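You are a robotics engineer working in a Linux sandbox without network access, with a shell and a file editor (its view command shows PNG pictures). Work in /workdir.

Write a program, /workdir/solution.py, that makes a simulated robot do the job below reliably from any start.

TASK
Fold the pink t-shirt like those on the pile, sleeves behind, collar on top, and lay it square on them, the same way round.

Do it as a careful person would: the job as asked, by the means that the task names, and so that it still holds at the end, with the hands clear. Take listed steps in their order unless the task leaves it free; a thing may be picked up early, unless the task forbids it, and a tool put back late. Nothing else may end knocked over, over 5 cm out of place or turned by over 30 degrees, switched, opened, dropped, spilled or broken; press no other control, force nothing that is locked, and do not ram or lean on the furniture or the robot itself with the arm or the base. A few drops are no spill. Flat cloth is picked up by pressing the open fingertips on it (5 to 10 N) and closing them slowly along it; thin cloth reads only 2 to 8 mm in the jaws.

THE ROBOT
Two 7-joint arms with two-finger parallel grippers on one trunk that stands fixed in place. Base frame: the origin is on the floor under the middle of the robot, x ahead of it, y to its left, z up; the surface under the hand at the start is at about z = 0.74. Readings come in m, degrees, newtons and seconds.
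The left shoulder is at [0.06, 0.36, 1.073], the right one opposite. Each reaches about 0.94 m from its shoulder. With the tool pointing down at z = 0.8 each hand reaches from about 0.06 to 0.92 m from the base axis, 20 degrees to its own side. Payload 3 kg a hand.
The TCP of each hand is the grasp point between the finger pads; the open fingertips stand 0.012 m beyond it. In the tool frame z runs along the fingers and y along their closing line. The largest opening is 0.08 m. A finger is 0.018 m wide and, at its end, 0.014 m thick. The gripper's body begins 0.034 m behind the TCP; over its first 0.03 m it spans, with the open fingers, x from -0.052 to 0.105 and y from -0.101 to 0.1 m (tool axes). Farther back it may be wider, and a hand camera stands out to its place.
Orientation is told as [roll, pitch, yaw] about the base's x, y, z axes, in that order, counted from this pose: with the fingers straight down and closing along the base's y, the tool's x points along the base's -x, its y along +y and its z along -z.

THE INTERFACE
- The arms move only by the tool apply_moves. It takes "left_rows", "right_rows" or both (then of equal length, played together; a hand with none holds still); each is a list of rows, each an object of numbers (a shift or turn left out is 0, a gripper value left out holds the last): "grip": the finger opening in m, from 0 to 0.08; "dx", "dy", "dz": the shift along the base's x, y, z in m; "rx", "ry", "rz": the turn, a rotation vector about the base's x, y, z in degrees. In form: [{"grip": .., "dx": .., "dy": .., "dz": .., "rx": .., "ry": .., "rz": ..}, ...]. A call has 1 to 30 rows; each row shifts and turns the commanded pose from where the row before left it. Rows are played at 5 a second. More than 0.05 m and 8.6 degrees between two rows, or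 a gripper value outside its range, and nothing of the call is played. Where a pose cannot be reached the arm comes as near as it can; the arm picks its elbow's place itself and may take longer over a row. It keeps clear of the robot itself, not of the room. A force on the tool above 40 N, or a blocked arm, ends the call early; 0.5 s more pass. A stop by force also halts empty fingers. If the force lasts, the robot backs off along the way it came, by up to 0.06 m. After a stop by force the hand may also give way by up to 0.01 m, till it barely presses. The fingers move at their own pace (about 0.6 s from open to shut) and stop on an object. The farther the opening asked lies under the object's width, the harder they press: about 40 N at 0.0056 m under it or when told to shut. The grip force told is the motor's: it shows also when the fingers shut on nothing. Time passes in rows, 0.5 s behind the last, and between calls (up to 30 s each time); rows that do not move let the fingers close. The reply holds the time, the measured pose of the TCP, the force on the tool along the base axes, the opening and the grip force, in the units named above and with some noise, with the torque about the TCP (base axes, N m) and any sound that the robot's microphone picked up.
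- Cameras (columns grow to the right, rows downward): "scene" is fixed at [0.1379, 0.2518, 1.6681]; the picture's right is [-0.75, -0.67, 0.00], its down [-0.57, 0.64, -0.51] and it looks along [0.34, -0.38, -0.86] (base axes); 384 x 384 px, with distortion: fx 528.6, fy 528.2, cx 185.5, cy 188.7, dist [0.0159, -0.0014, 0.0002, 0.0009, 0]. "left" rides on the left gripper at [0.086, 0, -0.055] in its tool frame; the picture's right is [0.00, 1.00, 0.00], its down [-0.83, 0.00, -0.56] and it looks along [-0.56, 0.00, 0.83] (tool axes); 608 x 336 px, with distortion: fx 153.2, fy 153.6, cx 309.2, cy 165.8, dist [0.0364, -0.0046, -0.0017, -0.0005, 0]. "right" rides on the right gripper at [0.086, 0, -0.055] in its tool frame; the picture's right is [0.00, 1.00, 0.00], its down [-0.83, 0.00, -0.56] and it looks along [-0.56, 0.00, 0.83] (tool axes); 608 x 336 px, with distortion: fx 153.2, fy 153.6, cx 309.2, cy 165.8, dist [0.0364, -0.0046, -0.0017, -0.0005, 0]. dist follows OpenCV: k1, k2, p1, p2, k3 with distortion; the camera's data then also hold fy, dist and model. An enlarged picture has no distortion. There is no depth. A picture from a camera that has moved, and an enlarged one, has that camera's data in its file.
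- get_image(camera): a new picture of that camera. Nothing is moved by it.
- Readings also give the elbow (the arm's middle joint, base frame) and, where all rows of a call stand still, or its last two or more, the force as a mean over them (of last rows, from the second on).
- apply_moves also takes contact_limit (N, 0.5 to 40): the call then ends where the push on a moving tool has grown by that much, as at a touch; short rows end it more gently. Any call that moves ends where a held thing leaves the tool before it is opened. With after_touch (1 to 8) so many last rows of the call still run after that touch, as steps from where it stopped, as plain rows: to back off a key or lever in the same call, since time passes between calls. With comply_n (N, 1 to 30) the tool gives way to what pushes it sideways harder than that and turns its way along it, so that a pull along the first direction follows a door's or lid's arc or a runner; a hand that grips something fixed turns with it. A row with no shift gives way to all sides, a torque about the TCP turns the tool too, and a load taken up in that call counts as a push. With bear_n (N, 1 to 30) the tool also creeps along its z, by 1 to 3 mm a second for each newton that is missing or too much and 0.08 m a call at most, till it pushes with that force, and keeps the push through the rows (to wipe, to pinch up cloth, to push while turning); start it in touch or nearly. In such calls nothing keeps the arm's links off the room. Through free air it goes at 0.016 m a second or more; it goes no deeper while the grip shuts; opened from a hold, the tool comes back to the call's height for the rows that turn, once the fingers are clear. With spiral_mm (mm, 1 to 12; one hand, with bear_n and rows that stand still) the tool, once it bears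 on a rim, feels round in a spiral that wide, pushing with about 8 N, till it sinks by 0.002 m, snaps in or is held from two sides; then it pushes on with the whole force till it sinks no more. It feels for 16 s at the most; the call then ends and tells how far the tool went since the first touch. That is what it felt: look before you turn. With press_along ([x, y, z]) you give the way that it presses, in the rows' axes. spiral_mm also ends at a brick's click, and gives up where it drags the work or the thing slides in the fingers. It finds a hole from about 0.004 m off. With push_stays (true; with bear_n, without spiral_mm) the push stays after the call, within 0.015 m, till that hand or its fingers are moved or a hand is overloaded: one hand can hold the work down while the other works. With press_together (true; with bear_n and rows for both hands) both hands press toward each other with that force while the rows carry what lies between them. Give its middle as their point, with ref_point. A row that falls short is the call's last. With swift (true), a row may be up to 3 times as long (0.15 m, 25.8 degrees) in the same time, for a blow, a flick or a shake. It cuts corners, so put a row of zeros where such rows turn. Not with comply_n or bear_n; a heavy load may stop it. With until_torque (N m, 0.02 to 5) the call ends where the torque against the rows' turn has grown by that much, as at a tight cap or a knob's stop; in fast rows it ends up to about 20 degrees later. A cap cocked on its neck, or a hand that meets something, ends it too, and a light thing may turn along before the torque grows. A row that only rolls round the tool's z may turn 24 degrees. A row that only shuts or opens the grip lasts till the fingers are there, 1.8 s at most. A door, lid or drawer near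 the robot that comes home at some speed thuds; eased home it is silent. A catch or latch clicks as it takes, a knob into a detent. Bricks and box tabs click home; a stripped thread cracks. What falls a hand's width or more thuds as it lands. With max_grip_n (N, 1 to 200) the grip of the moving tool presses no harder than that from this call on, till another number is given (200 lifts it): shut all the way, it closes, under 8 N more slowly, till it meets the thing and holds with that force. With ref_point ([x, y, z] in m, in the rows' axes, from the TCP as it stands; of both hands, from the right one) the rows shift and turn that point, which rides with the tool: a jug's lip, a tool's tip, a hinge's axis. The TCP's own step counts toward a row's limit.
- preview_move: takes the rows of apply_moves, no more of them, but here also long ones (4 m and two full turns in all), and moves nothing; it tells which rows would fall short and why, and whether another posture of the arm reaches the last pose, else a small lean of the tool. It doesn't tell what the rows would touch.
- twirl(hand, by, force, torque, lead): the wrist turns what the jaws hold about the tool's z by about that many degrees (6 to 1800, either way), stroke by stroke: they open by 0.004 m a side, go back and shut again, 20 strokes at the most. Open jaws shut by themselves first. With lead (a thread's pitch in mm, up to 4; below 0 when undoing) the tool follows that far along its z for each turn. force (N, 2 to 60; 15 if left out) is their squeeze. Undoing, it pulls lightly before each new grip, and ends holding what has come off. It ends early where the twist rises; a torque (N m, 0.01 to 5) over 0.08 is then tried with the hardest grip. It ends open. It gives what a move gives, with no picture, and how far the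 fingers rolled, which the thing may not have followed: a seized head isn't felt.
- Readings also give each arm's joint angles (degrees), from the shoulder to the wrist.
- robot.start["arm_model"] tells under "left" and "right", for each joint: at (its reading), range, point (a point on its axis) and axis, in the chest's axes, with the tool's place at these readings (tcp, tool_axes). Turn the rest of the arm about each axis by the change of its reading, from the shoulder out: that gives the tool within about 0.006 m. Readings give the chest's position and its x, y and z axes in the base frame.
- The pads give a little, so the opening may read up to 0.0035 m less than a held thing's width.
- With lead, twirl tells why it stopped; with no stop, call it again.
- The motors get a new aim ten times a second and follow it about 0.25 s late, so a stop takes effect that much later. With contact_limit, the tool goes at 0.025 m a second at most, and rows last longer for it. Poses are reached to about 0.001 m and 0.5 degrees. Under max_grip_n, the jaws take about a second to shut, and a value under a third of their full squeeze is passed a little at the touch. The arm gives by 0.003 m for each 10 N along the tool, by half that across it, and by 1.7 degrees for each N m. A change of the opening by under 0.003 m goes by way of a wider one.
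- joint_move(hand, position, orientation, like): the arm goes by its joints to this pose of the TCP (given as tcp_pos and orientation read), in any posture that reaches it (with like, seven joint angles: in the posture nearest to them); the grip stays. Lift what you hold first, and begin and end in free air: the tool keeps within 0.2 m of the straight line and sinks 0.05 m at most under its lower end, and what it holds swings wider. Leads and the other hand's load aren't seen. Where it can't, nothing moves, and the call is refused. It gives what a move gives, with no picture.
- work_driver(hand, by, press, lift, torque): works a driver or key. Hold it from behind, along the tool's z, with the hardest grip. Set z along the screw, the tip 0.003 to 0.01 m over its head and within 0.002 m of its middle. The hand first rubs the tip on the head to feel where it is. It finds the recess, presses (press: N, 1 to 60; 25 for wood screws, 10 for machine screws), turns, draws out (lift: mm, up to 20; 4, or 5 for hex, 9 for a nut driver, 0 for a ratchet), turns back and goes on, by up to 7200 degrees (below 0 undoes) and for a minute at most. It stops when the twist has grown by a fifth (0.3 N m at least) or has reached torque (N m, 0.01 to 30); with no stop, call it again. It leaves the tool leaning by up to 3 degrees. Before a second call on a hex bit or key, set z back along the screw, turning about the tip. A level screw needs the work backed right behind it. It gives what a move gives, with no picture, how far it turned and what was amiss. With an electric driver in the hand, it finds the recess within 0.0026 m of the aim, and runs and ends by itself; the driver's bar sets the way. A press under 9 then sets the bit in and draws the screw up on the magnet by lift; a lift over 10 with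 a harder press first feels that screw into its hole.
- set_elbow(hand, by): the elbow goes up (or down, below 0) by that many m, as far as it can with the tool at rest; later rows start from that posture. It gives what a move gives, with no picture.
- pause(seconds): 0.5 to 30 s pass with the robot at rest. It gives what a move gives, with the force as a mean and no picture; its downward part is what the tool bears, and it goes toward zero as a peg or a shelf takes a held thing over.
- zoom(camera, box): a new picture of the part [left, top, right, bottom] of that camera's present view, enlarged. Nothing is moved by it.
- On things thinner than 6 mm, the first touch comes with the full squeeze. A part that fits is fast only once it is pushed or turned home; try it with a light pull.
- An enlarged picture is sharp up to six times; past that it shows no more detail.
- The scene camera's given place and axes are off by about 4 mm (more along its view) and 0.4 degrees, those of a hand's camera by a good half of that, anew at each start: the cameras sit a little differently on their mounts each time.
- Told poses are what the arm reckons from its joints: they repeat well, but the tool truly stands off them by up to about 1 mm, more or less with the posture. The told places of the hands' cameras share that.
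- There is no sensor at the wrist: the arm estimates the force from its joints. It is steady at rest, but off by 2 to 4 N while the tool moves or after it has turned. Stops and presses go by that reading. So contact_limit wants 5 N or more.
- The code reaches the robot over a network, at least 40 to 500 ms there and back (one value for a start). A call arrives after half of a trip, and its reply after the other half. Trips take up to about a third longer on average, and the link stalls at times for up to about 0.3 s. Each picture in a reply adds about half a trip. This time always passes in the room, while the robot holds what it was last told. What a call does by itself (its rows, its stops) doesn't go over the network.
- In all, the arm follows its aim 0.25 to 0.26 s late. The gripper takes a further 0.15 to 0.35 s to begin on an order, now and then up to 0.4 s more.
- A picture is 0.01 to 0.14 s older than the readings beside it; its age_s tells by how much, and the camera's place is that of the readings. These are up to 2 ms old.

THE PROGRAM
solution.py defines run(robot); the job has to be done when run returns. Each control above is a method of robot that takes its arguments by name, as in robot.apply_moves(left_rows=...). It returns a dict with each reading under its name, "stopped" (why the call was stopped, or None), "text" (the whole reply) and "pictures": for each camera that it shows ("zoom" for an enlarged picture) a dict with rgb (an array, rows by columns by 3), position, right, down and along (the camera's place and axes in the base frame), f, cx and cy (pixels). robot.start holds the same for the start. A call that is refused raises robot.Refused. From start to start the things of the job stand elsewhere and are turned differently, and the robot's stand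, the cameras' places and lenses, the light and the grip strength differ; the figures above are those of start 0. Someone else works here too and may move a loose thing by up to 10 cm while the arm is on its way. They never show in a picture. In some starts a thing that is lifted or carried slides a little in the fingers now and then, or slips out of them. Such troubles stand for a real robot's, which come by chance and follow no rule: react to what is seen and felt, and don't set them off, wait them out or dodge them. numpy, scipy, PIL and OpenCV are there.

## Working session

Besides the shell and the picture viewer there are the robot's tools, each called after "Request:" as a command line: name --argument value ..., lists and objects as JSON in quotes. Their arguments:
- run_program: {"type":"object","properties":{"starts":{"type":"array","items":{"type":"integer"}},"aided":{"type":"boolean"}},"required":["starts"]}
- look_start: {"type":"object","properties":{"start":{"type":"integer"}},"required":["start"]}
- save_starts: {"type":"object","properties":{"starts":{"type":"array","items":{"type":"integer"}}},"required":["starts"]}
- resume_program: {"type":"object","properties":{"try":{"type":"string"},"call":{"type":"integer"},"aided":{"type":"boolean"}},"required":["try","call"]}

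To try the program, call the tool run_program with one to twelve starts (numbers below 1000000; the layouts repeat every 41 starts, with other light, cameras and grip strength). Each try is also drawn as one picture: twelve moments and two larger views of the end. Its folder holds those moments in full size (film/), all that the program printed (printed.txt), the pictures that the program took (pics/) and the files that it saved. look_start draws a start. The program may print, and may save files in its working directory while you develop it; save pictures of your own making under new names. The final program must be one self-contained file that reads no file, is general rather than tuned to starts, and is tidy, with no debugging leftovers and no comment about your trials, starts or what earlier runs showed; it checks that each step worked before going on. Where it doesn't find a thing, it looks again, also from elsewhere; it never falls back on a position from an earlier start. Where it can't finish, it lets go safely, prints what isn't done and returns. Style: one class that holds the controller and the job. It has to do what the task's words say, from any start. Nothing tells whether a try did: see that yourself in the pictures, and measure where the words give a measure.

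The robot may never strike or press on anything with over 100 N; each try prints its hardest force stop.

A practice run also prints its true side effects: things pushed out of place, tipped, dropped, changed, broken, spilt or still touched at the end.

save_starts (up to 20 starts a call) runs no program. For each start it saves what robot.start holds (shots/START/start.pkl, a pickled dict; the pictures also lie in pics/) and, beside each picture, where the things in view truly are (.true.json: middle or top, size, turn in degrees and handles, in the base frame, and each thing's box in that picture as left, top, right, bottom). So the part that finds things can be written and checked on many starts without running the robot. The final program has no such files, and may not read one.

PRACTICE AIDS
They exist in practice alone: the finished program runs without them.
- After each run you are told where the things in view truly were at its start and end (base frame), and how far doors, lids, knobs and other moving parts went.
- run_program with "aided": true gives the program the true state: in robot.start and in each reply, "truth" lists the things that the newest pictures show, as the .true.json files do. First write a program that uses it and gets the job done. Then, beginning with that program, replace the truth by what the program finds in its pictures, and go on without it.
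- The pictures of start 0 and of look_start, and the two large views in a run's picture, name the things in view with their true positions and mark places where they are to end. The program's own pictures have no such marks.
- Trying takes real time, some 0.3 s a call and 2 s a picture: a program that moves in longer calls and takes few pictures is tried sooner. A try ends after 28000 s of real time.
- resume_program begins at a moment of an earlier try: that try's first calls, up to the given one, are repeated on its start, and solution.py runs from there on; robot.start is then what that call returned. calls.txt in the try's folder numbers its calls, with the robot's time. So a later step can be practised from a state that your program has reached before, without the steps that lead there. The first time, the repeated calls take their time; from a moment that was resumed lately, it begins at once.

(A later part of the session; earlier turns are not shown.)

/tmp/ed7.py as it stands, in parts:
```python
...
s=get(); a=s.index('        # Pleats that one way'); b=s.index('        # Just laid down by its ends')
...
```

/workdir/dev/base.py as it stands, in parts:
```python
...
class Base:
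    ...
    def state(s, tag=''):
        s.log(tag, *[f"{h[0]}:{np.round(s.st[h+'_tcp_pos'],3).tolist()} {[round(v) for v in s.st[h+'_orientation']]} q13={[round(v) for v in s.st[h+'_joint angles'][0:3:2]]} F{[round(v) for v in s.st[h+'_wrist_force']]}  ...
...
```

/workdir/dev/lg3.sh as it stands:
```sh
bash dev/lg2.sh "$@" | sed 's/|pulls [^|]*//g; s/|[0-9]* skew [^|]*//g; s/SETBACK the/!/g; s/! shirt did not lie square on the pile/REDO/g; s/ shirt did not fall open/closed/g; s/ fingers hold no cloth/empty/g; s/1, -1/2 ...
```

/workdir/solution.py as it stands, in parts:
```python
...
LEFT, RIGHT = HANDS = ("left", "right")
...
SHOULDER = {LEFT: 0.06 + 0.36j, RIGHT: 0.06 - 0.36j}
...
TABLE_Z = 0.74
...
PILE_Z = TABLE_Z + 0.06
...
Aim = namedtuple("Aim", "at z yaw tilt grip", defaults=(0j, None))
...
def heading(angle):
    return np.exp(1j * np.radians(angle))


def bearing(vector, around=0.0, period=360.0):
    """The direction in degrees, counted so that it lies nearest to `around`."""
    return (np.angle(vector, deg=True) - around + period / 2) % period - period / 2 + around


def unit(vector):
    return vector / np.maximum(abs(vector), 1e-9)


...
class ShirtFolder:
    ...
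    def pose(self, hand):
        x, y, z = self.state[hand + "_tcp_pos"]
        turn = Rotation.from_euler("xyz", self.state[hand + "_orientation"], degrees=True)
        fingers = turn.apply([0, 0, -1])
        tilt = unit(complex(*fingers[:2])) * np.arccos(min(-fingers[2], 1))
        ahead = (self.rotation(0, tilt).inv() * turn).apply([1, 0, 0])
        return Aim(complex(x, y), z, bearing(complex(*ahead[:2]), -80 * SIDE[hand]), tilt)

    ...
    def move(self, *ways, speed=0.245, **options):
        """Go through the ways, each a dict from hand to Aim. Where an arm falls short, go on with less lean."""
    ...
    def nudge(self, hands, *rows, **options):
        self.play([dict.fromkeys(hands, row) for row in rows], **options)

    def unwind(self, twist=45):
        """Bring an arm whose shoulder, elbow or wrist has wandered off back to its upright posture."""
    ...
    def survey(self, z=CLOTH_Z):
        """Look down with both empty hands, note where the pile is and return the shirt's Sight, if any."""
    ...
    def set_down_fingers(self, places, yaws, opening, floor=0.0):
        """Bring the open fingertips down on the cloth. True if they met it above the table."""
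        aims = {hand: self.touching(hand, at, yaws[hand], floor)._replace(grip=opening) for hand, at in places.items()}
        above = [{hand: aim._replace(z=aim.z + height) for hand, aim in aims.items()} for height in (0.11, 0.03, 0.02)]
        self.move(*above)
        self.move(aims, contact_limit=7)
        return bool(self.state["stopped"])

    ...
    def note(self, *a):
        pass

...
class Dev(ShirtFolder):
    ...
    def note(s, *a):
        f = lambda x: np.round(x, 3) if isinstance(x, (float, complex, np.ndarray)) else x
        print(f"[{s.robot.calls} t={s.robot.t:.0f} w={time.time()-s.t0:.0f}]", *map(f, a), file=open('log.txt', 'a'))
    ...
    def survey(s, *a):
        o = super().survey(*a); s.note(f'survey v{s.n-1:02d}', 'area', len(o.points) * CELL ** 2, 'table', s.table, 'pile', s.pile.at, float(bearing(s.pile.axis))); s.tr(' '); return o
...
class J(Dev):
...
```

```bash
cd /workdir && sed -n 760,1120p src/core.py; cat dev/mk.sh; cat src/j6.py; cat src/x1.py src/x2.py
```

```text
        if self.lays == ["ends"] and 0.24 < abs(edge[0] - edge[1]) < 0.45:
            return self.lay_by_edge(sight, *edge, "corners")
        return self.open_out(sight)

    # ------------------------------------------------------------------ folding

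    def plan_slide(self, sight, presses, need, turn_cost):
        """Where to press on the shirt, and how to shift and turn it about its middle to give need(move) room."""
        middle = sight.points.mean()
        x, y, turn = (part.ravel() for part in np.meshgrid(
            np.arange(-0.2, 0.201, 0.0125), np.arange(-0.32, 0.321, 0.02), np.arange(-195, 196, 7.5)))
        shift = x + 1j * y
        worthwhile = abs(shift) + 0.003 * abs(turn) > 0.03

        def moved(place, share=1.0, pick=slice(None)):
            return middle + share * shift[pick] + (place - middle) * heading(share * turn[pick])

        cloth = least(0.01, *(self.cloth_room(moved(place, share)) + 0.02 * (share < 1)
                              for place in self.hull(sight, 0.008) for share in (0.33, 0.67, 1)))
        room = np.minimum(need(moved), 0.025)
        gain = 3 * room + 3 * np.minimum(room, 0) + 2 * cloth - 0.1 * abs(shift) - turn_cost * abs(turn)
        goal = np.argmax(gain)
        # A slide that makes no room yet counts by how near it comes to the best one.
        gain = np.where(room >= min(room[goal], 0.003) - 0.005, gain,
                        gain[goal] - 0.12 + 2 * cloth - 0.3 * abs(shift - shift[goal]) - 1e-3 * abs(turn - turn[goal]))
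        spread = 0.52 * abs(presses - presses[:, None]).max()
        presses = [place for place in presses if (abs(sight.points - place) < 0.025).sum() * CELL ** 2 > 0.0017]
        pairs = [(left, right) for left in presses for right in presses
                 if abs(left - right) > spread and self.pair_room(left, right) >= 0]
        for picks in np.array_split(np.argsort(-gain), 40) if pairs else []:
            scores = np.array([
                gain[picks] + 0.2 * abs(left - right) + ((left + right - 2 * middle) * shift[picks].conj()).real / 2
                - 100 * (least(*(self.pair_room(moved(left, share, picks), moved(right, share, picks))
                                 for share in (0.33, 0.67, 1))) < 0) for left, right in pairs])
            if scores.max() > -50:
                pair, pick = pairs[np.argmax(scores.max(axis=1))], picks[np.argmax(scores.max(axis=0))]
                self.note("slide", shift[pick], turn[pick], room[pick], cloth[pick], "span", abs(np.subtract(*pair)), "goal", shift[goal], turn[goal], room[goal])
                if room[pick] > -0.03 or worthwhile[pick]:
                    return dict(zip(HANDS, pair)), shift[pick], turn[pick]
                break
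        # Where two hands find no room, the left one draws the shirt along.
        ahead = middle + np.minimum(abs(shift), 0.05) * unit(shift)
        free = least(*(self.pinch_room(LEFT, ahead + share * shift, -90)[0] for share in (0, 1))) > 0
        picks = np.flatnonzero(free & worthwhile & (abs(turn) < 25))
        if not len(picks):
            raise Setback("the shirt lies where the hands cannot slide it")
        pick = picks[np.argmax(gain[picks])]
        self.note("slide1", shift[pick], turn[pick], room[pick], cloth[pick], "goal", shift[goal], turn[goal], room[goal])
        return {LEFT: ahead[pick]}, shift[pick], turn[pick]

    def make_room(self, sight, presses, need, turn_cost=1e-3):
        """Slide the shirt under the fingertips if need(move) finds no room where it lies. True if it was slid."""
        room = need(lambda place: place)
        if room > 0.012 * self.setbacks - 0.008 - 0.004 * self.slides:
            return False
        if self.slides > 3:
            raise Setback("the shirt does not slide as it should")
        self.note("need", room)
        places, shift, turn = self.plan_slide(sight, presses, need, turn_cost)
        if abs(shift) < 0.015 and turn == 0 and room > -0.03:
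            return False
        self.slides += 1
        angle, middle = bearing(places[LEFT] - places[RIGHT], 90) if RIGHT in places else 90, sight.points.mean()
        self.set_down_fingers(places, {LEFT: angle - 180, RIGHT: angle}, 0.045 if RIGHT in places else 0.08)
        self.nudge(places, {}, {}, {}, bear_n=5)
        down = {hand: self.pose(hand) for hand in places}
        self.move(*({hand: self.touching(hand, middle + share * shift + (aim.at - middle) * heading(share * turn),
                                         aim.yaw + share * turn)._replace(z=aim.z) for hand, aim in down.items()}
                    for share in np.linspace(0, 1, 3 + int(abs(turn) / 15))[1:]), speed=0.12, bear_n=5)
        self.nudge(places, {"dz": 0.03}, {"dz": 0.045})
        self.up = self.up and self.up * heading(turn)
        return True

    def turn_over(self, pulls, radii, outward, rest):
        """Pull the held edge outward, swing it over on these radii, bring it down `rest` above the table and let go."""
        held = {hand: self.pose(hand) for hand in HANDS}
        start = {hand: Aim(aim.at + pull * outward, aim.z + 0.008, aim.yaw)
                 for (hand, aim), pull in zip(held.items(), pulls)}
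        if max(pulls) > 0:
            self.move(start, speed=0.12)
        self.move(*({hand: self.leaning(hand, aim.at - outward * radius * (1 - np.cos(np.pi * share)),
                                        TOUCH_Z + rest * share + 0.78 * max(radius.real, 0.05) * np.sin(np.pi * share),
                                        aim.yaw, outward * np.radians(25) * max(2 * share - 1, 0))
                     for (hand, aim), radius in zip(start.items(), radii)} for share in np.linspace(0, 1, 8)[1:]),
                  speed=0.16)
        self.check_hold()
        self.let_go(-outward)

    def plan_side_fold(self, sight, match):
        """If the shirt lies smooth on its face with a side still out, the plan for folding that in.

        It holds the collar, the Flank, the fold's Frame and how far to pull hem and sleeve outward first.
        """
        (collar, misfit), up = self.find_collar(sight, match.collar), match.collar.axis
        self.note("match", match.overlap, match.sides, misfit, float(bearing(up)), sight.flower is not None) if match.overlap > 0.8 else None
        if sight.flower is not None or match.overlap < max(0.878, 0.815 + 8 * misfit) or misfit > 0.0135:
            return None
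        # The side nearest to the robot comes last in this loop, and is the one to fold.
        for side in sorted(match.sides, key=lambda side: side * (up * heading(30)).imag):
            flank = self.flank_of(sight, up, side)
            tips, out = np.array([flank.hem, flank.sleeve]) - collar, flank.out
            faults = (tips / up).real + 1j * (tips / out).real - [HEM_CORNER, SLEEVE_TIP]
            if (abs(faults.real) > [0.055, 0.075]).any() or (faults.imag < [-0.075, -0.09]).any():
                self.note("faults", faults)
                return None
        if len(match.sides) == 2:
            low = flank.hem - (HEM_CORNER.imag - HEM_WIDTH / 2 + 0.008) * out
            # Corners that lie a little short have slack to be pulled out; a much shorter sleeve is tucked under.
            slack = np.maximum(-faults.imag, 0) * [1, faults[1].imag > -0.04]
            high = flank.sleeve - ((tips[1] / out).real + max(slack[1] - 0.004, 0) - TOP_WIDTH / 2 + 0.009) * out
            return collar, flank, Frame(low, unit(high - low)), np.minimum(slack + 0.01, 0.045)
        along, across = ((sight.outline - collar) / up).real, ((sight.outline - collar) / out).real
        folded = (across < 0) & (along > -0.42) & (along < -0.06)
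        edge, stray = self.fit_line(sight.outline[folded][np.argsort(along[folded])])
        half = ((collar - edge.at) / edge.axis * up / out).real
        self.note("edge", stray, half)
        if stray > 0.007 or not 0.075 < half < 0.122:
            return None
        # A hem corner that lies nearer than it should is ruffled, and has that much slack.
        corner = (flank.hem - edge.at) / edge.axis
        slack = max(HEM_CORNER.imag + HEM_WIDTH / 2 - abs(corner.imag) - 0.014, 0)
        low = edge.at + corner.real * edge.axis + (HEM_WIDTH - slack / 2) * out
        high = collar + np.clip(half, TOP_WIDTH - half, TOP_WIDTH + 0.008 - half) * out
        return collar, flank, Frame(low, unit(high - low)), np.zeros(2)

    def fold_side(self, sight, collar, flank, fold, pulls):
        """Fold one side in, with its sleeve."""
        out = flank.out * fold.axis / flank.up
        places = np.array([self.grasp_place(sight, corner) for corner in (flank.hem, flank.sleeve)])
        # Pinching draws the whole shirt a little toward the hands, and the bend takes up cloth.
        # The sleeve is drawn toward the hem, which tucks the shoulder in.
        radii = ((places - fold.at) / out).real - 0.02 + np.array([0, 0.0075]) * fold.axis / out
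        if (flank.up * heading(30)).imag > 0:
            places, radii, pulls = places[::-1], radii[::-1], pulls[::-1]

        def need(moved):
            closing = moved(out) - moved(0j)
            return least(self.pair_room(*map(moved, places), closing),
                         self.carry_room(*map(moved, places + pulls * out), TOUCH_Z) + 0.01,
                         self.pair_room(*map(moved, places + (pulls - 2 * radii) * out), closing) + 0.02)

        self.up = fold.axis
        if not self.make_room(sight, collar + PRESSES * flank.up, need):
            self.pinch_pair(*places, out)
            self.note("pulls", pulls) if pulls.any() else None
            self.turn_over(pulls, radii, out, 0.015)

    def fit_box(self, sight, axis):
        """Frame and size of the rectangle round a folded shirt whose sides run roughly along the axis."""
        local = (sight.outline - sight.points.mean()) / axis
        beside = abs(local.real) < np.ptp(local.real) / 2 - 0.045
        sides = [local[beside & (sign * local.imag > 0)] for sign in (1, -1)]
        axis *= unit(sum(self.fit_line(side[np.argsort(side.real)])[0].axis for side in sides))
        local = sight.outline / axis
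        low, high = (complex(*np.percentile([local.real, local.imag], share, axis=1)) for share in (2, 98))
        return Frame((low + high) / 2 * axis, axis), high - low

    def fold_across(self, sight, strip, size):
        """Fold the strip's upper half onto the lower one, away from the robot, which brings the collar on top."""
        local = (sight.points - strip.at) / strip.axis
        chest = local[abs(local.real - size.real / 2 + 0.065) < 0.02].imag
        middle, half = (chest.max() + chest.min()) / 2, np.ptp(chest) / 2 - 0.019
        threads = [local.real[abs(local.imag - middle - across) < 0.008] for across in (-half, half, -0.055, 0.055)]
        corners = np.array([threads[0].max(), threads[1].max()]) - 0.026 + 1j * (middle + np.array([-half, half]))
        # The fold follows the weave, which lies a little askew.
        skew = (threads[3].max() + threads[3].min() - threads[2].max() - threads[2].min()) / 0.22
        self.note("skew", skew)
        radii = 2 * PILE_HALF.real - size.real / 2 + corners.real - np.clip(0.6 * skew, -0.06, 0.06) * np.array([-half, half])
        places, pulls = strip.at + corners * strip.axis, np.array([0, 0.04, 0.08, 0.12])

        def rooms(moved):
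            """The room for each of the distances by which the held strip could first be pulled nearer."""
            stages = [[[moved(place) for place in places + (pull - share * radii) * strip.axis]
                       for share in (0, 1, 2.1)] for pull in pulls]
            return np.array([least(self.carry_room(*start, TOUCH_Z), self.pair_room(*crease),
                                   self.carry_room(*end, TOUCH_Z), 0.03) for start, crease, end in stages])

        if self.make_room(sight, strip.at + (0.235 + PRESSES) * strip.axis,
                          lambda moved: least(self.pair_room(*map(moved, places)), rooms(moved).max(axis=0)), 2e-4):
            return
        self.pinch_pair(*places, strip.axis, 0.046)
        self.halved, self.up = True, -strip.axis
        pull = pulls[np.argmax(rooms(lambda place: place))]
        self.turn_over((pull, pull), radii, strip.axis, 0.022)

    # ------------------------------------------------------------------ stacking

    def over_pile(self, span, offset, height, lean=0):
        """The Bar across the pile, this far ahead of its middle, or as near to that as the left hand reaches."""
        axis = self.pile.axis
        middles = self.pile.at + offset * axis + np.arange(0, 0.25, 0.002) * unit(SHOULDER[LEFT] - self.pile.at)
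        lefts = middles + 0.5j * span * axis
        reached = self.spare_reach(LEFT, lefts, PILE_Z + height, unit(lefts - SHOULDER[LEFT])) > -0.007
        return Bar(middles[np.argmax(reached)], PILE_Z + height, bearing(1j * axis, 90), span,
                   tilt=np.radians(lean) * axis)

    def slide_pile(self, shift, top, force):
        """Press on the middle of the pile with the right hand's open fingertips and slide it."""
        self.set_down_fingers({RIGHT: self.pile.at}, {RIGHT: bearing(1j * self.pile.axis, 90)}, 0.08, top - TABLE_Z)
        self.nudge([RIGHT], {}, {}, {}, bear_n=6)
        self.st("bear")
        self.nudge([RIGHT], {}, {}, {}, {}, bear_n=force)
        self.st("bear")
        down = self.pose(RIGHT)
        with suppress(Setback):
            self.move({RIGHT: down._replace(at=down.at + shift)}, speed=0.04, bear_n=force)
        self.st("moved")
        self.pile = self.pile._replace(at=self.pile.at + self.pose(RIGHT).at - down.at)
        self.nudge([RIGHT], {"dz": 0.03}, {"dz": 0.045})
        self.note("pile slid", shift)

    def stack(self, sight, packet, size):
        """Lift the folded shirt by its fold and lay it on the pile, collar first. True if it then lies well."""
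        corners = packet.at + self.rectangle(size / 2 - 0.014 - 0.022j)[1:3] * packet.axis
        presses = packet.at + self.rectangle(size / 2 - 0.04 - 0.03j) * packet.axis
        # A pile whose far left corner is beyond the left hand's reach is drawn nearer for the time.
        out = self.pile.at + PILE_HALF * self.pile.axis - SHOULDER[LEFT]
        shift = (0.875 * unit(out) - out) * (abs(out) > 0.92)
        if self.make_room(sight, presses, lambda moved: least(self.pair_room(*map(moved, corners)),
                                                              self.off_pile(moved(packet.at) - shift) - 0.14), 2e-4):
            return False
        if shift:
            self.pile_home = self.pile_home or self.pile.at
            self.slide_pile(shift, PILE_Z, 10)
            return False
        self.pinch_pair(*corners, opening=0.05)
        start, length = self.bar(), size.real - 0.032
        self.carry(*(start._replace(at=start.at + 0.6 * length * (1 - np.cos(angle)) * packet.axis,
                                    z=start.z + length * np.sin(angle)) for angle in np.radians([20, 40, 60])),
                   start._replace(at=start.at + 0.4 * length * packet.axis, z=PILE_Z + length + 0.06), speed=0.15)
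        self.check_hold()
        # Close to the robot the fingers lean backward, and draw the shirt along as they leave it.
        far = size.real / 2 + np.interp(self.pile.at.real, [0.41, 0.47], [0.004, -0.008])
        self.carry(self.over_pile(start.span, far + 0.04, length + 0.06), speed=0.15)
        self.check_hold()
        pile = self.find_pile(self.photograph(RIGHT, WHOLE_VIEW))
        if pile and abs(pile.at - self.pile.at) + 0.1 * abs(pile.axis - self.pile.axis) > 0.025:
            self.note("PILE MOVED", pile)
            self.pile = pile
        slope = [(length + 0.04, length + 0.005, 0), (length, length - 0.008, 0), (0.08, 0.08, 15), (0.03, 0.042, 25),
                 (0, 0.03, 25)]
        self.carry(*(self.over_pile(start.span, far - length + back, height, lean)
                     for back, height, lean in slope), speed=0.1)
        self.check_hold()
        self.let_go(-self.pile.axis, 0.03)
        return self.finish()

    def inspect(self):
        """Look straight down on the pile. Returns the Sight of it all and the Frame of the shirt on top, if any."""
        self.move({LEFT: self.viewpoint(0.17),
                   RIGHT: Aim(self.pile.at, 1.18, bearing(1j * self.pile.axis, 90), grip=0.08)})
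        self.unwind()
        picture = self.photograph(RIGHT)
        sight = self.find_shirt(picture, PILE_Z + 0.016)
        if sight is None:
            raise Setback("the pile is not to be seen")
        return sight, self.find_stacked(picture)

    def lies_square(self, sight, packet):
        """Whether the shirt keeps to the pile's size, edges and direction."""
        if packet is None:
            return False
        local = (sight.outline - self.pile.at) / self.pile.axis
        edges = np.sort([[local.real, local.imag], [-local.real, -local.imag]])[..., -8]
        overhang = edges - [PILE_HALF.real, PILE_HALF.imag]
        error = max(overhang.max(), overhang.sum(axis=0).max() - 0.006, abs(packet.at - self.pile.at) - 0.005,
                    0.13 * abs(packet.axis - self.pile.axis))
        self.note("stack", error, (packet.at - self.pile.at) / self.pile.axis, float(bearing(packet.axis / self.pile.axis)), overhang.T.ravel())
        return error < 0.0235

    def finish(self):
        """Check the shirt on the pile and put a pile that was moved back. A shirt that lies badly is taken off."""
        sight, packet = self.inspect()
        square, late = self.lies_square(sight, packet), self.state["t"] > self.limit - 300
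        for _ in range(3):
            if self.pile_home and abs(self.pile_home - self.pile.at) > 0.025 and (square or late):
                offset = packet.at - self.pile.at if packet else 0
                self.slide_pile(self.pile_home - self.pile.at, PILE_Z + 0.006, 14)
                sight, packet = self.inspect()
                if packet:
                    self.pile = self.pile._replace(at=packet.at - offset)
                square = self.lies_square(sight, packet)
        if not square and not late:
            place = self.pile.at + 0.05 * unit(sight.points.mean() - self.pile.at)
            self.pinch({RIGHT: place}, {RIGHT: bearing(1j * self.pile.axis, 90)}, 0.06, PILE_Z - TABLE_Z + 0.002)
            self.up = None
            raise Setback("the shirt did not lie square on the pile")
        if not square:
            print("The shirt is on the pile, but does not lie square on it.")
        return True

    # ------------------------------------------------------------------ the job

    def step(self):
        """Look at the shirt and do what it needs next. True once it lies on the pile."""
        sight = self.survey(PACKET_Z if self.halved else CLOTH_Z)
        if sight is None:
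            if not self.halved:
                raise Setback("the shirt is not to be seen")
            return self.finish()
        if self.setbacks % 4 == 3:
            return self.open_out(sight)
        if self.up:
            box, size = self.fit_box(sight, self.up)
            fill = len(sight.points) * CELL ** 2 / (size.real * size.imag)
            self.note("box", box.at, float(bearing(box.axis)), size, fill, sight.flower and (sight.flower - box.at) / box.axis)
            if self.halved and size.real > 0.44:
                self.halved, box = False, box._replace(axis=-box.axis)
            if fill > (0.8 if self.halved else 0.85) and 0.178 < size.imag < 0.236:
                self.up = box.axis
                if self.halved and abs(size.real - 0.247) < 0.022 and sight.flower is not None:
                    return self.stack(sight, box, size)
                if size.real > 0.44 and not self.halved:
                    return self.fold_across(sight, box, size)
        self.up, self.halved = None, False
        match = self.match_shirt(sight)
        plan = self.plan_side_fold(sight, match)
        return self.fold_side(sight, *plan) if plan else self.spread(sight, match)

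    def put_down(self, hands):
        """Bring what these hands hold to the middle of the table."""
        middle = self.middle() + 0.05
        self.move({hand: self.pose(hand)._replace(z=max(self.pose(hand).z, TABLE_Z + 0.25)) for hand in HANDS})
        if len(hands) == 2:
            bar = Bar(middle, TABLE_Z + 0.5, 85, min(self.bar().span, 0.3))
            self.carry(bar, bar._replace(z=TABLE_Z + 0.11))
        else:
            way = {hand: Aim(middle + (0.03j if hand in hands else 0.26j) * side, TABLE_Z + 0.56, -90 * side)
                   for hand, side in SIDE.items()}
            self.move(way, {hand: way[hand]._replace(z=TABLE_Z + 0.11) for hand in hands})

    def let_go_safely(self):
        """Put down whatever the hands hold, open them and raise them."""
        laden = [hand for hand in HANDS if self.holds(hand) and self.pose(hand).z > PILE_Z]
        with suppress(Setback, self.robot.Refused):
            if laden:
                self.put_down(laden)
        for rows in ([{"dz": 0.02}], [{"grip": 0.03}], [{"dz": 0.04}, {"dz": 0.04, "grip": 0.06}]):
            with suppress(Setback, self.robot.Refused):
                self.nudge(HANDS, *rows)

    def work(self):
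        trouble = "the shirt would not fold neatly"
        while self.state["t"] < self.limit and self.setbacks < 9:
            try:
                if self.step():
                    return
                self.setbacks = 0
            except (Setback, self.robot.Refused) as setback:
                trouble, self.setbacks = setback, self.setbacks + 1
                self.note("SETBACK", setback)
                self.let_go_safely()
        print("The shirt is not folded and stacked:", trouble)

    def note(self, *a):
        pass

    st = note
# mk.sh ['python setup statements using s'] : build the dev solution
cd /workdir; cat src/core.py src/dev.py src/j5.py > solution.py
if [ -n "$1" ]; then head -1 dev/lay.py >> solution.py; printf 'def lay(s,k): s.table=LAY[k][0]; s.pile=Frame(LAY[k][1],heading(LAY[k][2]))\ndef setup(s):\n    %s\nJ.setup=setup\n' "$1" >> solution.py; fi
FORCE = {}
def layout(s): return min(LAY, key=lambda k: abs(LAY[k][1] - (s.pile_home or s.pile.at)) + abs(LAY[k][0] - s.table) + 0.002 * abs(LAY[k][2] - bearing(s.pile.axis)))
def forced(s, kind):
    if not hasattr(s, 'force'): s.force = list(FORCE.get(layout(s), ''))
    if s.force[:1] == [kind]: s.force.pop(0); s.note('FORCED', kind); return True
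def plan_side_fold(s, sight, match):
    plan = ShirtFolder.plan_side_fold(s, sight, match)
    if plan and forced(s, 'h'): s.hem = True
    if plan and len(match.sides) == 1 and forced(s, '1'): s.one = len(s.lays)
    if getattr(s, 'one', -1) == len(s.lays): return None
    s.one = -1
    if s.lays[-1:] == ['hem']: s.hem = False
    return None if getattr(s, 'hem', 0) else plan
def spread(s, sight, match):
    return s.open_out(sight) if s.lays and forced(s, 'o') else ShirtFolder.spread(s, sight, match)
def fold_across(s, sight, *a):
    return s.open_out(sight) if forced(s, 's') else ShirtFolder.fold_across(s, sight, *a)
J.plan_side_fold = plan_side_fold; J.spread = spread; J.fold_across = fold_across
def look(s):
    s.move({RIGHT: Aim(s.pile.at, 1.18, bearing(1j * s.pile.axis, 90), grip=0.08)}); p = s.photograph(RIGHT); os.rename(f'v{s.n:02d}_look_r.pkl', f'v{s.n:02d}_check_stack_r.pkl')
    s.note('pile', [(t['centre'], [v for k, v in t.items() if 'yaw' in k]) for t in p['truth'] if t['name'].startswith('fold')])
import os
def rub(s, at, shift, turn, n):
    P = s.pile; yaw = bearing(1j * P.axis, 90)
    s.set_down_fingers({RIGHT: P.at + at * P.axis}, {RIGHT: yaw}, 0.08, PILE_Z - TABLE_Z + 0.006); s.st('down')
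    s.nudge([RIGHT], {}, {}, {}, bear_n=n); s.st('bear'); a = s.pose(RIGHT)
    s.move({RIGHT: a._replace(at=a.at + shift * P.axis, yaw=a.yaw + turn)}, speed=0.04, bear_n=n); s.st('moved')
    s.nudge([RIGHT], {'dz': 0.03}); look(s)
def tug(s, at, closing, shift, opening=0.045):
    P = s.pile; yaw = bearing(1j * closing * P.axis, 45, 180)
    s.pinch({RIGHT: P.at + at * P.axis}, {RIGHT: yaw}, opening, PILE_Z - TABLE_Z); a = s.pose(RIGHT)
    s.move({RIGHT: a._replace(z=a.z + 0.006)}, {RIGHT: a._replace(at=a.at + shift * P.axis, z=a.z + 0.006)}, speed=0.05); s.st('moved')
    s.nudge([RIGHT], {'grip': 0.03}); s.nudge([RIGHT], {'dz': 0.015}, {'dz': 0.03}); look(s)
def job(s):
    lay(s, 25); P = s.pile
    rub(s, 0, -0.04 + 0.04j, 0, 20); s.pile = Frame(P.at - 0.04 + 0.04j, P.axis)
    rub(s, 0, 0.04 - 0.04j, 0, 14); s.pile = P
    rub(s, 0, -0.04 + 0.04j, 20, 20)
J.job = job
```

```bash
cd /workdir && cat src/dev.py src/j5.py; cat dev/lay.py | cut -c1-1800; cat dev/lg4.sh; grep -n -E "bear|moved|pile slid" runs/038_start103/printed.txt | cut -c1-260 | head -30
```

```text
import time, pickle, traceback
class Spy:
    def __init__(s, r): s.r = r; s.start = r.start; s.Refused = r.Refused; s.calls = 0; s.truth = None; s.t = r.start.get('t', 0)
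    def __getattr__(s, n):
        def f(**k):
            o = getattr(s.r, n)(**k); s.calls += 1; s.t = o.get('t', s.t)
            for t in o.get('truth') or []:
                if t['name'] == 'pink t-shirt': s.truth = t
            for p in o['pictures'].values(): p['truth'] = o.get('truth')
            if n != 'preview_move' and (o['stopped'] or 'out of reach' in o['text']): s.log('STOP', (o['stopped'] or '')[:110], [l for l in o['text'].split('\n') if 'reach' in l])
            return o
        return f
class Dev(ShirtFolder):
    def __init__(s, robot):
        super().__init__(Spy(robot)); s.t0 = time.time(); s.n = 0; s.robot.log = s.note
        if 'left_tcp_pos' not in s.state: s.state = s.robot.pause(seconds=0.5)
    def note(s, *a):
        f = lambda x: np.round(x, 3) if isinstance(x, (float, complex, np.ndarray)) else x
        print(f"[{s.robot.calls} t={s.robot.t:.0f} w={time.time()-s.t0:.0f}]", *map(f, a), file=open('log.txt', 'a'))
    def st(s, tag):
        t = s.state
        s.note(tag, *[f"{h[0]}:{np.round(t[h+'_tcp_pos'],4).tolist()} {[round(v) for v in t[h+'_orientation']]} q{[round(v) for v in t[h+'_joint angles'][0:5:2]+t[h+'_joint angles'][5:6]]} F{[round(v) for v in t[h+'_wrist_force']]} o={t[h+'_opening']}".replace(', ', ',') for h in HANDS])
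    def tr(s, tag):
        t = s.robot.truth
        if t: s.note(tag, 'OC', str(t['own_corners']).replace(' ', ''), 'N', t['neck'], 'C', str(t['corners']).replace(' ', ''), 'top', t['top_z'], 'open', t['lies_open'])
    def photograph(s, hand, *a):
        p = super().photograph(hand, *a); s.n += 1; name = f'v{s.n:02d}_{traceback.extract_stack()[-2].name.strip("<>").replace("listcomp","survey").replace("inspect","check_stack")}_{hand[0]}'
        p['table'] = s.table; p['pile'] = s.pile and tuple(s.pile); p['call'] = s.robot.calls
        cv2.imwrite(name + '.png', p['rgb'][..., ::-1]); pickle.dump(p, open(name + '.pkl', 'wb')); return p
    def survey(s, *a):
        o = super().survey(*a); s.note(f'survey v{s.n-1:02d}', 'area', len(o.points) * CELL ** 2, 'table', s.table, 'pile', s.pile.at, float(bearing(s.pile.axis))); s.tr(' '); return o
    def pinch(s, *a, **k):
        try: super().pinch(*a, **k)
        finally: s.st('pinch'); s.tr(' ')
class J(Dev):
    limit = 260
    def job(s):
        s.setup(); s.work(); s.tr('end')
    def setup(s): pass
def run(robot): J(robot).job()
LAY={0: ((0.232-0.604j), (0.467-0.251j), 13), 1: ((0.234-0.612j), (0.461-0.342j), 9), 2: ((0.232-0.712j), (0.474-0.436j), 7), 3: ((0.232-0.664j), (0.422-0.379j), 7), 4: ((0.43-0.662j), (0.623-0.267j), 21), 5: ((0.33-0.608j), (0.565-0.296j), 22), 6: ((0.428-0.66j), (0.703-0.284j), 28), 7: ((0.23-0.56j), (0.415-0.247j), -15), 8: ((0.432-0.658j), (0.718-0.419j), 25), 9: ((0.332-0.552j), (0.56-0.195j), 14), 10: ((0.278-0.71j), (0.495-0.38j), -6), 11: ((0.232-0.662j), (0.493-0.277j), 15), 12: ((0.282-0.712j), (0.54-0.407j), -1), 13: ((0.28-0.612j), (0.488-0.292j), -15), 14: ((0.234-0.66j), (0.495-0.35j), 11), 15: ((0.38-0.608j), (0.588-0.201j), -7), 16: ((0.43-0.656j), (0.633-0.383j), 5), 17: ((0.378-0.604j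), (0.654-0.258j), 9), 18: ((0.282-0.71j), (0.468-0.462j), 5), 19: ((0.232-0.606j), (0.41-0.331j), -4), 20: ((0.28-0.708j), (0.473-0.409j), 21), 21: ((0.332-0.654j), (0.645-0.362j), -21), 22: ((0.43-0.656j), (0.729-0.349j), 12), 23: ((0.434-0.654j), (0.644-0.357j), 22), 24: ((0.228-0.61j), (0.422-0.228j), -4), 25: ((0.428-0.66j), (0.635-0.417j), 1), 26: ((0.328-0.606j), (0.604-0.244j), -29), 27: ((0.228-0.66j), (0.443-0.352j), 10), 28: ((0.432-0.656j), (0.757-0.407j), -19)}
def folder(k):
    s=ShirtFolder(Fake); s.table=LAY[k][0]; s.pile=Frame(LAY[k][1],heading(LAY[k][2])); return s
bash dev/lg3.sh "$@" | sed "s/ STOP  \[[^|]*/ reach/g; s/ lay [^|]* O|/ O|/g; s/|[0-9]* lay [^|]*//g; s/|[0-9]* unwind \(.\)[^|]*/|u\1/g; s/ take / /g; s/|[0-9]* \(bear\|moved\) [^|]*//g" | cut -c1-1600
```

```bash
cd /workdir && for k in 103 104 110; do ls runs/038_start$k | head -3; grep -n -E "bear|moved|pile slid|STOP|survey" runs/038_start$k/log.txt | sed 's/l:\[.*r:/r:/' | cut -c1-230 | tail -32; done
```

```text
calls.txt
film
film.png
39:[55 t=124 w=957] STOP stopped in row 1 (right hand): the force on the tool changed by as much as was asked; the commanded pose now l []
40:[61 t=135 w=1054] survey v12 area 0.092 table (0.332-0.658j) pile (0.644-0.371j) -23.0
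44:[63 t=141 w=1081] STOP stopped in row 1 (left hand): the force on the tool changed by as much as was asked; the commanded pose now li []
47:[71 t=160 w=1317] survey v14 area 0.042 table (0.332-0.658j) pile (0.644-0.37j) -23.0
50:[74 t=166 w=1325] bear r:[0.6432,-0.3701,0.8109] [0,0,67] q[-16,15,-14,32] F[-1,0,4] o=0.0796
51:[75 t=167 w=1329] bear r:[0.6433,-0.3701,0.8089] [0,0,67] q[-16,14,-14,32] F[-4,0,9] o=0.0796
52:[76 t=168 w=1333] STOP stopped in row 5 (right hand): the force on the tool passed its limit at 40 N (the readings are from after the []
53:[76 t=168 w=1333] moved r:[0.6288,-0.3582,0.8103] [0,0,67] q[-16,15,-14,30] F[0,1,-2] o=0.0796
54:[77 t=170 w=1336] pile slid (-0.094+0.087j)
55:[80 t=172 w=1340] survey v16 area 0.042 table (0.332-0.658j) pile (0.642-0.366j) -23.0
58:[83 t=178 w=1347] bear r:[0.6415,-0.3664,0.8109] [0,0,67] q[-16,14,-14,31] F[0,0,3] o=0.0796
59:[84 t=179 w=1351] bear r:[0.6414,-0.3663,0.8092] [0,0,67] q[-15,14,-14,31] F[-1,-1,8] o=0.0796
60:[85 t=180 w=1355] STOP stopped in row 5 (right hand): the force on the tool passed its limit at 40 N (the readings are from after the []
61:[85 t=180 w=1355] moved r:[0.6272,-0.3542,0.8102] [0,0,67] q[-15,14,-14,30] F[-1,0,4] o=0.0798
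62:[86 t=181 w=1357] pile slid (-0.091+0.084j)
63:[89 t=184 w=1362] survey v18 area 0.042 table (0.332-0.658j) pile (0.64-0.364j) -23.0
66:[92 t=190 w=1369] bear r:[0.64,-0.3642,0.8112] [0,0,67] q[-15,14,-14,31] F[1,0,3] o=0.0796
67:[93 t=191 w=1374] bear r:[0.6398,-0.3642,0.809] [0,0,67] q[-15,14,-14,31] F[-1,0,10] o=0.0796
68:[94 t=193 w=1380] STOP stopped in row 7 (right hand): the force on the tool passed its limit at 40 N (the readings are from after the []
69:[94 t=193 w=1380] moved r:[0.6143,-0.3398,0.8104] [0,0,67] q[-14,15,-14,29] F[0,-1,3] o=0.0796
70:[95 t=194 w=1383] pile slid (-0.089+0.082j)
71:[98 t=196 w=1387] survey v20 area 0.042 table (0.332-0.658j) pile (0.636-0.357j) -23.0
74:[101 t=202 w=1398] bear r:[0.6363,-0.3562,0.8121] [0,0,67] q[-15,14,-14,31] F[0,1,2] o=0.0796
75:[102 t=203 w=1404] bear r:[0.636,-0.3559,0.8094] [0,0,67] q[-14,14,-14,31] F[-3,0,9] o=0.0796
76:[103 t=207 w=1419] moved r:[0.5537,-0.2811,0.8087] [0,0,67] q[-9,16,-15,23] F[2,-4,12] o=0.0792
77:[104 t=208 w=1422] pile slid (-0.084+0.076j)
78:[107 t=210 w=1428] survey v22 area 0.042 table (0.332-0.658j) pile (0.582-0.302j) -24.0
81:[109 t=216 w=1464] STOP stopped in row 1 (left hand): the force on the tool changed by as much as was asked; the commanded pose now li []
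85:[121 t=247 w=1832] bear r:[0.5825,-0.3019,0.8203] [0,0,66] q[-16,21,-17,28] F[-1,-1,5] o=0.08
86:[122 t=248 w=1857] bear r:[0.583,-0.3018,0.8191] [0,0,66] q[-16,21,-17,28] F[-4,-2,16] o=0.08
87:[123 t=251 w=1931] moved r:[0.6452,-0.3675,0.819] [0,0,66] q[-20,19,-17,33] F[-6,6,15] o=0.08
88:[124 t=252 w=1950] pile slid (0.062-0.068j)
calls.txt
film
film.png
61:[83 t=192 w=1527] moved r:[0.7234,-0.3478,0.8105] [0,0,102] q[-11,13,-13,40] F[-1,0,4] o=0.0801
62:[84 t=193 w=1529] pile slid (-0.067+0.051j)
63:[87 t=196 w=1534] survey v18 area 0.047 table (0.432-0.66j) pile (0.726-0.349j) 12.0
66:[90 t=204 w=1547] bear r:[0.725,-0.3485,0.8113] [0,0,102] q[-9,11,-12,40] F[1,0,3] o=0.0801
67:[91 t=205 w=1551] bear r:[0.7251,-0.3483,0.8093] [0,0,102] q[-9,11,-12,40] F[-1,0,8] o=0.0801
68:[92 t=207 w=1556] STOP stopped in row 4 (right hand): the force on the tool passed its limit at 40 N (the readings are from after the []
69:[92 t=207 w=1556] moved r:[0.7141,-0.3392,0.8109] [0,0,102] q[-9,12,-12,39] F[-1,0,5] o=0.0798
70:[93 t=208 w=1559] pile slid (-0.065+0.05j)
71:[96 t=211 w=1567] survey v20 area 0.047 table (0.432-0.66j) pile (0.723-0.345j) 12.0
74:[99 t=218 w=1576] bear r:[0.7234,-0.345,0.8111] [0,0,102] q[-8,10,-10,40] F[0,-2,4] o=0.0798
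75:[100 t=220 w=1581] bear r:[0.7234,-0.3448,0.8095] [0,0,102] q[-8,10,-10,40] F[0,-1,8] o=0.0798
76:[101 t=221 w=1586] STOP stopped in row 4 (right hand): the force on the tool passed its limit at 40 N (the readings are from after the []
77:[101 t=221 w=1586] moved r:[0.7139,-0.3381,0.8104] [0,0,102] q[-8,10,-11,39] F[-1,0,3] o=0.0798
78:[102 t=222 w=1589] pile slid (-0.062+0.047j)
79:[105 t=226 w=1595] survey v22 area 0.047 table (0.432-0.66j) pile (0.721-0.343j) 12.0
82:[107 t=232 w=1601] STOP stopped in row 1 (right hand): the force on the tool changed by as much as was asked; the commanded pose now l []
83:[108 t=233 w=1604] bear r:[0.7211,-0.3424,0.8122] [0,0,102] q[-7,9,-10,40] F[0,1,3] o=0.0801
84:[109 t=235 w=1609] bear r:[0.7211,-0.3423,0.8093] [0,0,102] q[-7,9,-10,40] F[-3,0,10] o=0.0798
85:[110 t=236 w=1614] STOP stopped in row 6 (right hand): the force on the tool passed its limit at 40 N (the readings are from after the []
86:[110 t=236 w=1614] moved r:[0.7001,-0.3276,0.8107] [0,0,102] q[-6,10,-10,37] F[-1,0,2] o=0.0798
87:[111 t=238 w=1617] pile slid (-0.06+0.045j)
88:[114 t=241 w=1621] survey v24 area 0.047 table (0.432-0.66j) pile (0.714-0.337j) 12.0
91:[117 t=248 w=1630] bear r:[0.715,-0.3373,0.8107] [0,0,102] q[-6,9,-9,39] F[-1,0,4] o=0.0798
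92:[118 t=249 w=1633] bear r:[0.7149,-0.337,0.8094] [0,0,102] q[-6,9,-9,39] F[-3,0,9] o=0.0798
93:[119 t=252 w=1639] moved r:[0.6653,-0.2994,0.8087] [0,0,102] q[-4,9,-10,34] F[2,-3,10] o=0.0798
94:[120 t=253 w=1642] pile slid (-0.053+0.04j)
95:[123 t=256 w=1647] survey v26 area 0.047 table (0.432-0.66j) pile (0.677-0.306j) 11.0
98:[125 t=262 w=1670] STOP stopped in row 1 (right hand): the force on the tool changed by as much as was asked; the commanded pose now l []
102:[137 t=289 w=2074] bear r:[0.6768,-0.3057,0.8205] [0,0,101] q[-16,21,-20,38] F[0,2,6] o=0.0798
103:[138 t=291 w=2107] bear r:[0.6775,-0.3056,0.8198] [0,0,101] q[-16,21,-20,38] F[-2,1,14] o=0.0801
104:[139 t=293 w=2174] moved r:[0.7272,-0.348,0.8192] [0,0,101] q[-17,20,-19,43] F[-3,5,13] o=0.0801
105:[140 t=294 w=2193] pile slid (0.05-0.044j)
calls.txt
film
film.png
26:[53 t=118 w=1105] survey v09 area 0.137 table (0.428-0.662j) pile (0.748-0.411j) -21.0
30:[55 t=125 w=1128] STOP stopped in row 1 (left hand): the force on the tool changed by as much as was asked; the commanded pose now li []
31:[61 t=133 w=1166] survey v11 area 0.137 table (0.428-0.662j) pile (0.749-0.411j) -21.0
34:[63 t=140 w=1191] STOP stopped in row 1 (left hand): the force on the tool changed by as much as was asked; the commanded pose now li []
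38:[73 t=162 w=1399] survey v13 area 0.142 table (0.428-0.662j) pile (0.748-0.411j) -21.0
43:[75 t=168 w=1426] STOP stopped in row 1 (right hand): the force on the tool changed by as much as was asked; the commanded pose now l []
44:[81 t=176 w=1494] survey v15 area 0.143 table (0.428-0.662j) pile (0.748-0.411j) -21.0
48:[83 t=183 w=1517] STOP stopped in row 1 (left hand): the force on the tool changed by as much as was asked; the commanded pose now li []
51:[87 t=192 w=1601] STOP stopped in row 1 (left hand): the force on the tool changed by as much as was asked; the commanded pose now li []
54:[95 t=210 w=1706] survey v17 area 0.154 table (0.428-0.662j) pile (0.749-0.411j) -20.0
59:[97 t=217 w=1741] STOP stopped in row 1 (left hand): the force on the tool changed by as much as was asked; the commanded pose now li []
60:[103 t=226 w=1801] survey v19 area 0.158 table (0.428-0.662j) pile (0.748-0.411j) -21.0
64:[105 t=233 w=1816] STOP stopped in row 1 (right hand): the force on the tool changed by as much as was asked; the commanded pose now l []
69:[116 t=256 w=2042] survey v21 area 0.16 table (0.428-0.662j) pile (0.748-0.411j) -21.0
73:[118 t=262 w=2065] STOP stopped in row 1 (left hand): the force on the tool changed by as much as was asked; the commanded pose now li []
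76:[122 t=270 w=2177] STOP stopped in row 1 (right hand): the force on the tool changed by as much as was asked; the commanded pose now l []
80:[130 t=289 w=2316] survey v23 area 0.162 table (0.428-0.662j) pile (0.748-0.411j) -21.0
85:[132 t=296 w=2353] STOP stopped in row 1 (left hand): the force on the tool changed by as much as was asked; the commanded pose now li []
86:[138 t=305 w=2421] survey v25 area 0.162 table (0.428-0.662j) pile (0.748-0.411j) -21.0
89:[140 t=310 w=2436] STOP stopped in row 1 (left hand): the force on the tool changed by as much as was asked; the commanded pose now li []
95:[151 t=337 w=2643] STOP stopped in row 2 (left hand): the force on the tool changed by as much as was asked; the commanded pose now li []
98:[158 t=351 w=2725] survey v28 area 0.095 table (0.428-0.662j) pile (0.748-0.411j) -20.0
101:[160 t=357 w=2742] STOP stopped in row 1 (left hand): the force on the tool changed by as much as was asked; the commanded pose now li []
105:[170 t=378 w=2898] survey v30 area 0.167 table (0.428-0.662j) pile (0.748-0.411j) -20.0
110:[172 t=385 w=2912] STOP stopped in row 1 (left hand): the force on the tool changed by as much as was asked; the commanded pose now li []
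111:[178 t=394 w=2948] survey v32 area 0.141 table (0.428-0.662j) pile (0.748-0.411j) -21.0
115:[180 t=401 w=2963] STOP stopped in row 1 (left hand): the force on the tool changed by as much as was asked; the commanded pose now li []
119:[190 t=426 w=3093] survey v34 area 0.158 table (0.428-0.662j) pile (0.748-0.411j) -21.0
124:[192 t=434 w=3106] STOP stopped in row 1 (right hand): the force on the tool changed by as much as was asked; the commanded pose now l []
125:[198 t=441 w=3133] survey v36 area 0.16 table (0.428-0.662j) pile (0.748-0.411j) -21.0
131:[204 t=456 w=3181] STOP stopped in row 1 (right hand): the force on the tool changed by as much as was asked; the commanded pose now l []
135:[213 t=481 w=3272] survey v38 area 0.163 table (0.428-0.662j) pile (0.748-0.411j) -21.0
```

```bash
cd /workdir && cat > src/x3.py <<'E'
def where(s):
    o = s.robot.get_image(camera='scene')
    t = [t for t in o['truth'] if t['name'].startswith('fold') or 'pile' in t['name']][0]
    return complex(*t['centre'][:2]), [v for k, v in t.items() if 'yaw' in k][0]
def trial(s, name, shift, n=10, speed=0.04, opening=0.08, yaw=None, off=0, pos=False):
    p0, y0 = where(s)
    yaw = bearing(1j * s.pile.axis, 90) if yaw is None else bearing(shift * heading(yaw), 70, 180)
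    s.set_down_fingers({RIGHT: p0 + off * s.pile.axis}, {RIGHT: yaw}, opening, PILE_Z - TABLE_Z)
    s.nudge([RIGHT], {}, {}, {}, bear_n=6); s.nudge([RIGHT], {}, {}, {}, {}, bear_n=n)
    a = s.pose(RIGHT); r = 'ok'
    try: s.move({RIGHT: a._replace(at=a.at + shift)}, speed=speed, **({} if pos else dict(bear_n=n)))
    except Setback: r = 'FORCE'
    b = s.pose(RIGHT); F = s.state['right_wrist_force']
    s.nudge([RIGHT], {'dz': 0.03}, {'dz': 0.045}); p1, y1 = where(s)
    s.note('R', name, r, 'hand', abs(b.at - a.at), 'pile', (p1 - p0) / unit(shift), 'turn', y1 - y0, 'z', a.z, b.z, np.round(F))
def job(s):
    s.survey(); d = 0.07 * unit(SHOULDER[LEFT] - s.pile.at)
    for name, k in dict(base={}, n6=dict(n=6), n16=dict(n=16), pos=dict(pos=True), fast=dict(speed=0.12), o4=dict(opening=0.04),
                        along=dict(yaw=90), across=dict(yaw=0), hemward=dict(off=-0.04)).items():
        for sg in (1, -1): trial(s, name, sg * d, **k)
J.job = job
E
bash dev/mk.sh; cat src/x3.py >> solution.py; python - <<'E'
import pickle
p=pickle.load(open('/workdir/runs/038_start103/v01_survey_l.pkl','rb'));print(p['truth'])
E
```

```text
[{'name': 'pink t-shirt', 'centre': [0.563, 0.059, 0.765], 'corners': [[0.46, -0.003, 0.752], [0.554, -0.052, 0.756], [0.687, 0.144, 0.744], [0.564, 0.186, 0.756]], 'top_z': 0.824, 'own_corners': [[0.479, 0.074, 0.742], [0.555, 0.027, 0.754], [0.56, 0.161, 0.741], [0.534, -0.01, 0.741]], 'lies_open': 0.19, 'neck': [0.645, 0.133, 0.743]}]
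```

```bash
cd /workdir && python - <<'E'
import pickle
p=pickle.load(open('/workdir/runs/038_start103/v02_survey_r.pkl','rb'));print(p['truth'])
E
ls shots | head -3; cat shots/22/pics/*scene*.true.json | head -c 1200; sed -i "s/get_image(camera='scene')/get_image(camera='right')/" src/x3.py solution.py
```

```text
[{'name': 'pink t-shirt', 'centre': [0.563, 0.059, 0.765], 'corners': [[0.46, -0.003, 0.752], [0.554, -0.052, 0.756], [0.687, 0.144, 0.744], [0.564, 0.186, 0.756]], 'top_z': 0.824, 'own_corners': [[0.479, 0.074, 0.742], [0.555, 0.027, 0.754], [0.56, 0.161, 0.741], [0.534, -0.01, 0.741]], 'lies_open': 0.19, 'neck': [0.645, 0.133, 0.743]}]
0
1
10cat: 'shots/22/pics/*scene*.true.json': No such file or directory
```

```bash
cd /workdir && find shots/10 -type f | head; python - <<'E'
import pickle,glob
for f in sorted(glob.glob('/workdir/runs/038_start103/v*.pkl')):
    p=pickle.load(open(f,'rb'));print(f[-24:],[t for t in p['truth'] if t['name']!='pink t-shirt'])
E
```

```text
shots/10/start.pkl
shots/10/pics/000_scene.png
shots/10/pics/000_left.json
shots/10/pics/000_left.png
shots/10/pics/000_scene.json
shots/10/pics/000_scene.true.json
shots/10/pics/000_right.true.json
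shots/10/pics/000_right.png
shots/10/pics/000_left.true.json
shots/10/pics/000_right.json
tart103/v01_survey_l.pkl []
tart103/v02_survey_r.pkl []
rt103/v03_draw_out_r.pkl []
tart103/v04_survey_l.pkl []
tart103/v05_survey_r.pkl []
tart103/v06_survey_l.pkl []
tart103/v07_survey_r.pkl []
tart103/v08_survey_l.pkl []
tart103/v09_survey_r.pkl []
tart103/v10_survey_l.pkl []
tart103/v11_survey_r.pkl []
tart103/v12_survey_l.pkl []
tart103/v13_survey_r.pkl []
tart103/v14_survey_l.pkl []
tart103/v15_survey_r.pkl []
tart103/v16_survey_l.pkl []
tart103/v17_survey_r.pkl []
tart103/v18_survey_l.pkl []
tart103/v19_survey_r.pkl []
tart103/v20_survey_l.pkl []
tart103/v21_survey_r.pkl []
tart103/v22_survey_l.pkl []
tart103/v23_survey_r.pkl []
start103/v24_stack_r.pkl [{'name': 'folded pink t-shirt', 'centre': [0.581, -0.298, 0.792], 'size': [0.215, 0.244, 0.021], 'yaw': -114.0, 'tilt': 0, 'foot_top_z': [0.781, 0.802]}, {'name': 'folded pink t-shirt', 'centre': [0.581, -0.306, 0.771], 'size': [0.215, 0.244, 0.021], 'yaw': -113.0, 'tilt': 0, 'foot_top_z': [0.759, 0.783]}, {'name': 'folded pink t-shirt', 'centre': [0.589, -0.301, 0.75], 'size': [0.215, 0.244, 0.021], 'yaw': -115.0, 'tilt': 0, 'foot_top_z': [0.738, 0.762]}]
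03/v25_check_stack_r.pkl [{'name': 'folded pink t-shirt', 'centre': [0.581, -0.298, 0.792], 'size': [0.215, 0.244, 0.021], 'yaw': -114.0, 'tilt': 0, 'foot_top_z': [0.781, 0.802]}, {'name': 'folded pink t-shirt', 'centre': [0.581, -0.306, 0.771], 'size': [0.215, 0.244, 0.021], 'yaw': -113.0, 'tilt': 0, 'foot_top_z': [0.759, 0.783]}, {'name': 'folded pink t-shirt', 'centre': [0.589, -0.301, 0.75], 'size': [0.215, 0.244, 0.021], 'yaw': -115.0, 'tilt': 0, 'foot_top_z': [0.738, 0.762]}]
03/v26_check_stack_r.pkl [{'name': 'folded pink t-shirt', 'centre': [0.636, -0.357, 0.792], 'size': [0.215, 0.244, 0.021], 'yaw': -114.0, 'tilt': 0, 'foot_top_z': [0.781, 0.802]}, {'name': 'folded pink t-shirt', 'centre': [0.636, -0.365, 0.771], 'size': [0.215, 0.244, 0.021], 'yaw': -113.0, 'tilt': 0, 'foot_top_z': [0.759, 0.783]}, {'name': 'folded pink t-shirt', 'centre': [0.644, -0.36, 0.75], 'size': [0.215, 0.244, 0.021], 'yaw': -115.0, 'tilt': 0, 'foot_top_z': [0.738, 0.762]}]
```

```bash
cd /workdir && python - <<'E'
s=open('src/x3.py').read()
s=s.replace("""    o = s.robot.get_image(camera='right')
    t = [t for t in o['truth'] if t['name'].startswith('fold') or 'pile' in t['name']][0]
""","""    s.move({RIGHT: Aim(s.pile.at, 1.05, bearing(1j * s.pile.axis, 90), grip=0.08)}); s.unwind()
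    o = s.robot.get_image(camera='right')
    T = [t for t in o['truth'] if t['name'].startswith('fold')]; t = T[0]; s.T = [complex(*q['centre'][:2]) - complex(*t['centre'][:2]) for q in T[1:]]
""").replace("np.round(F))","np.round(F), np.array(s.T))")
open('src/x3.py','w').write(s)
E
bash dev/mk.sh; cat src/x3.py >> solution.py
```

```text
(no output)
```

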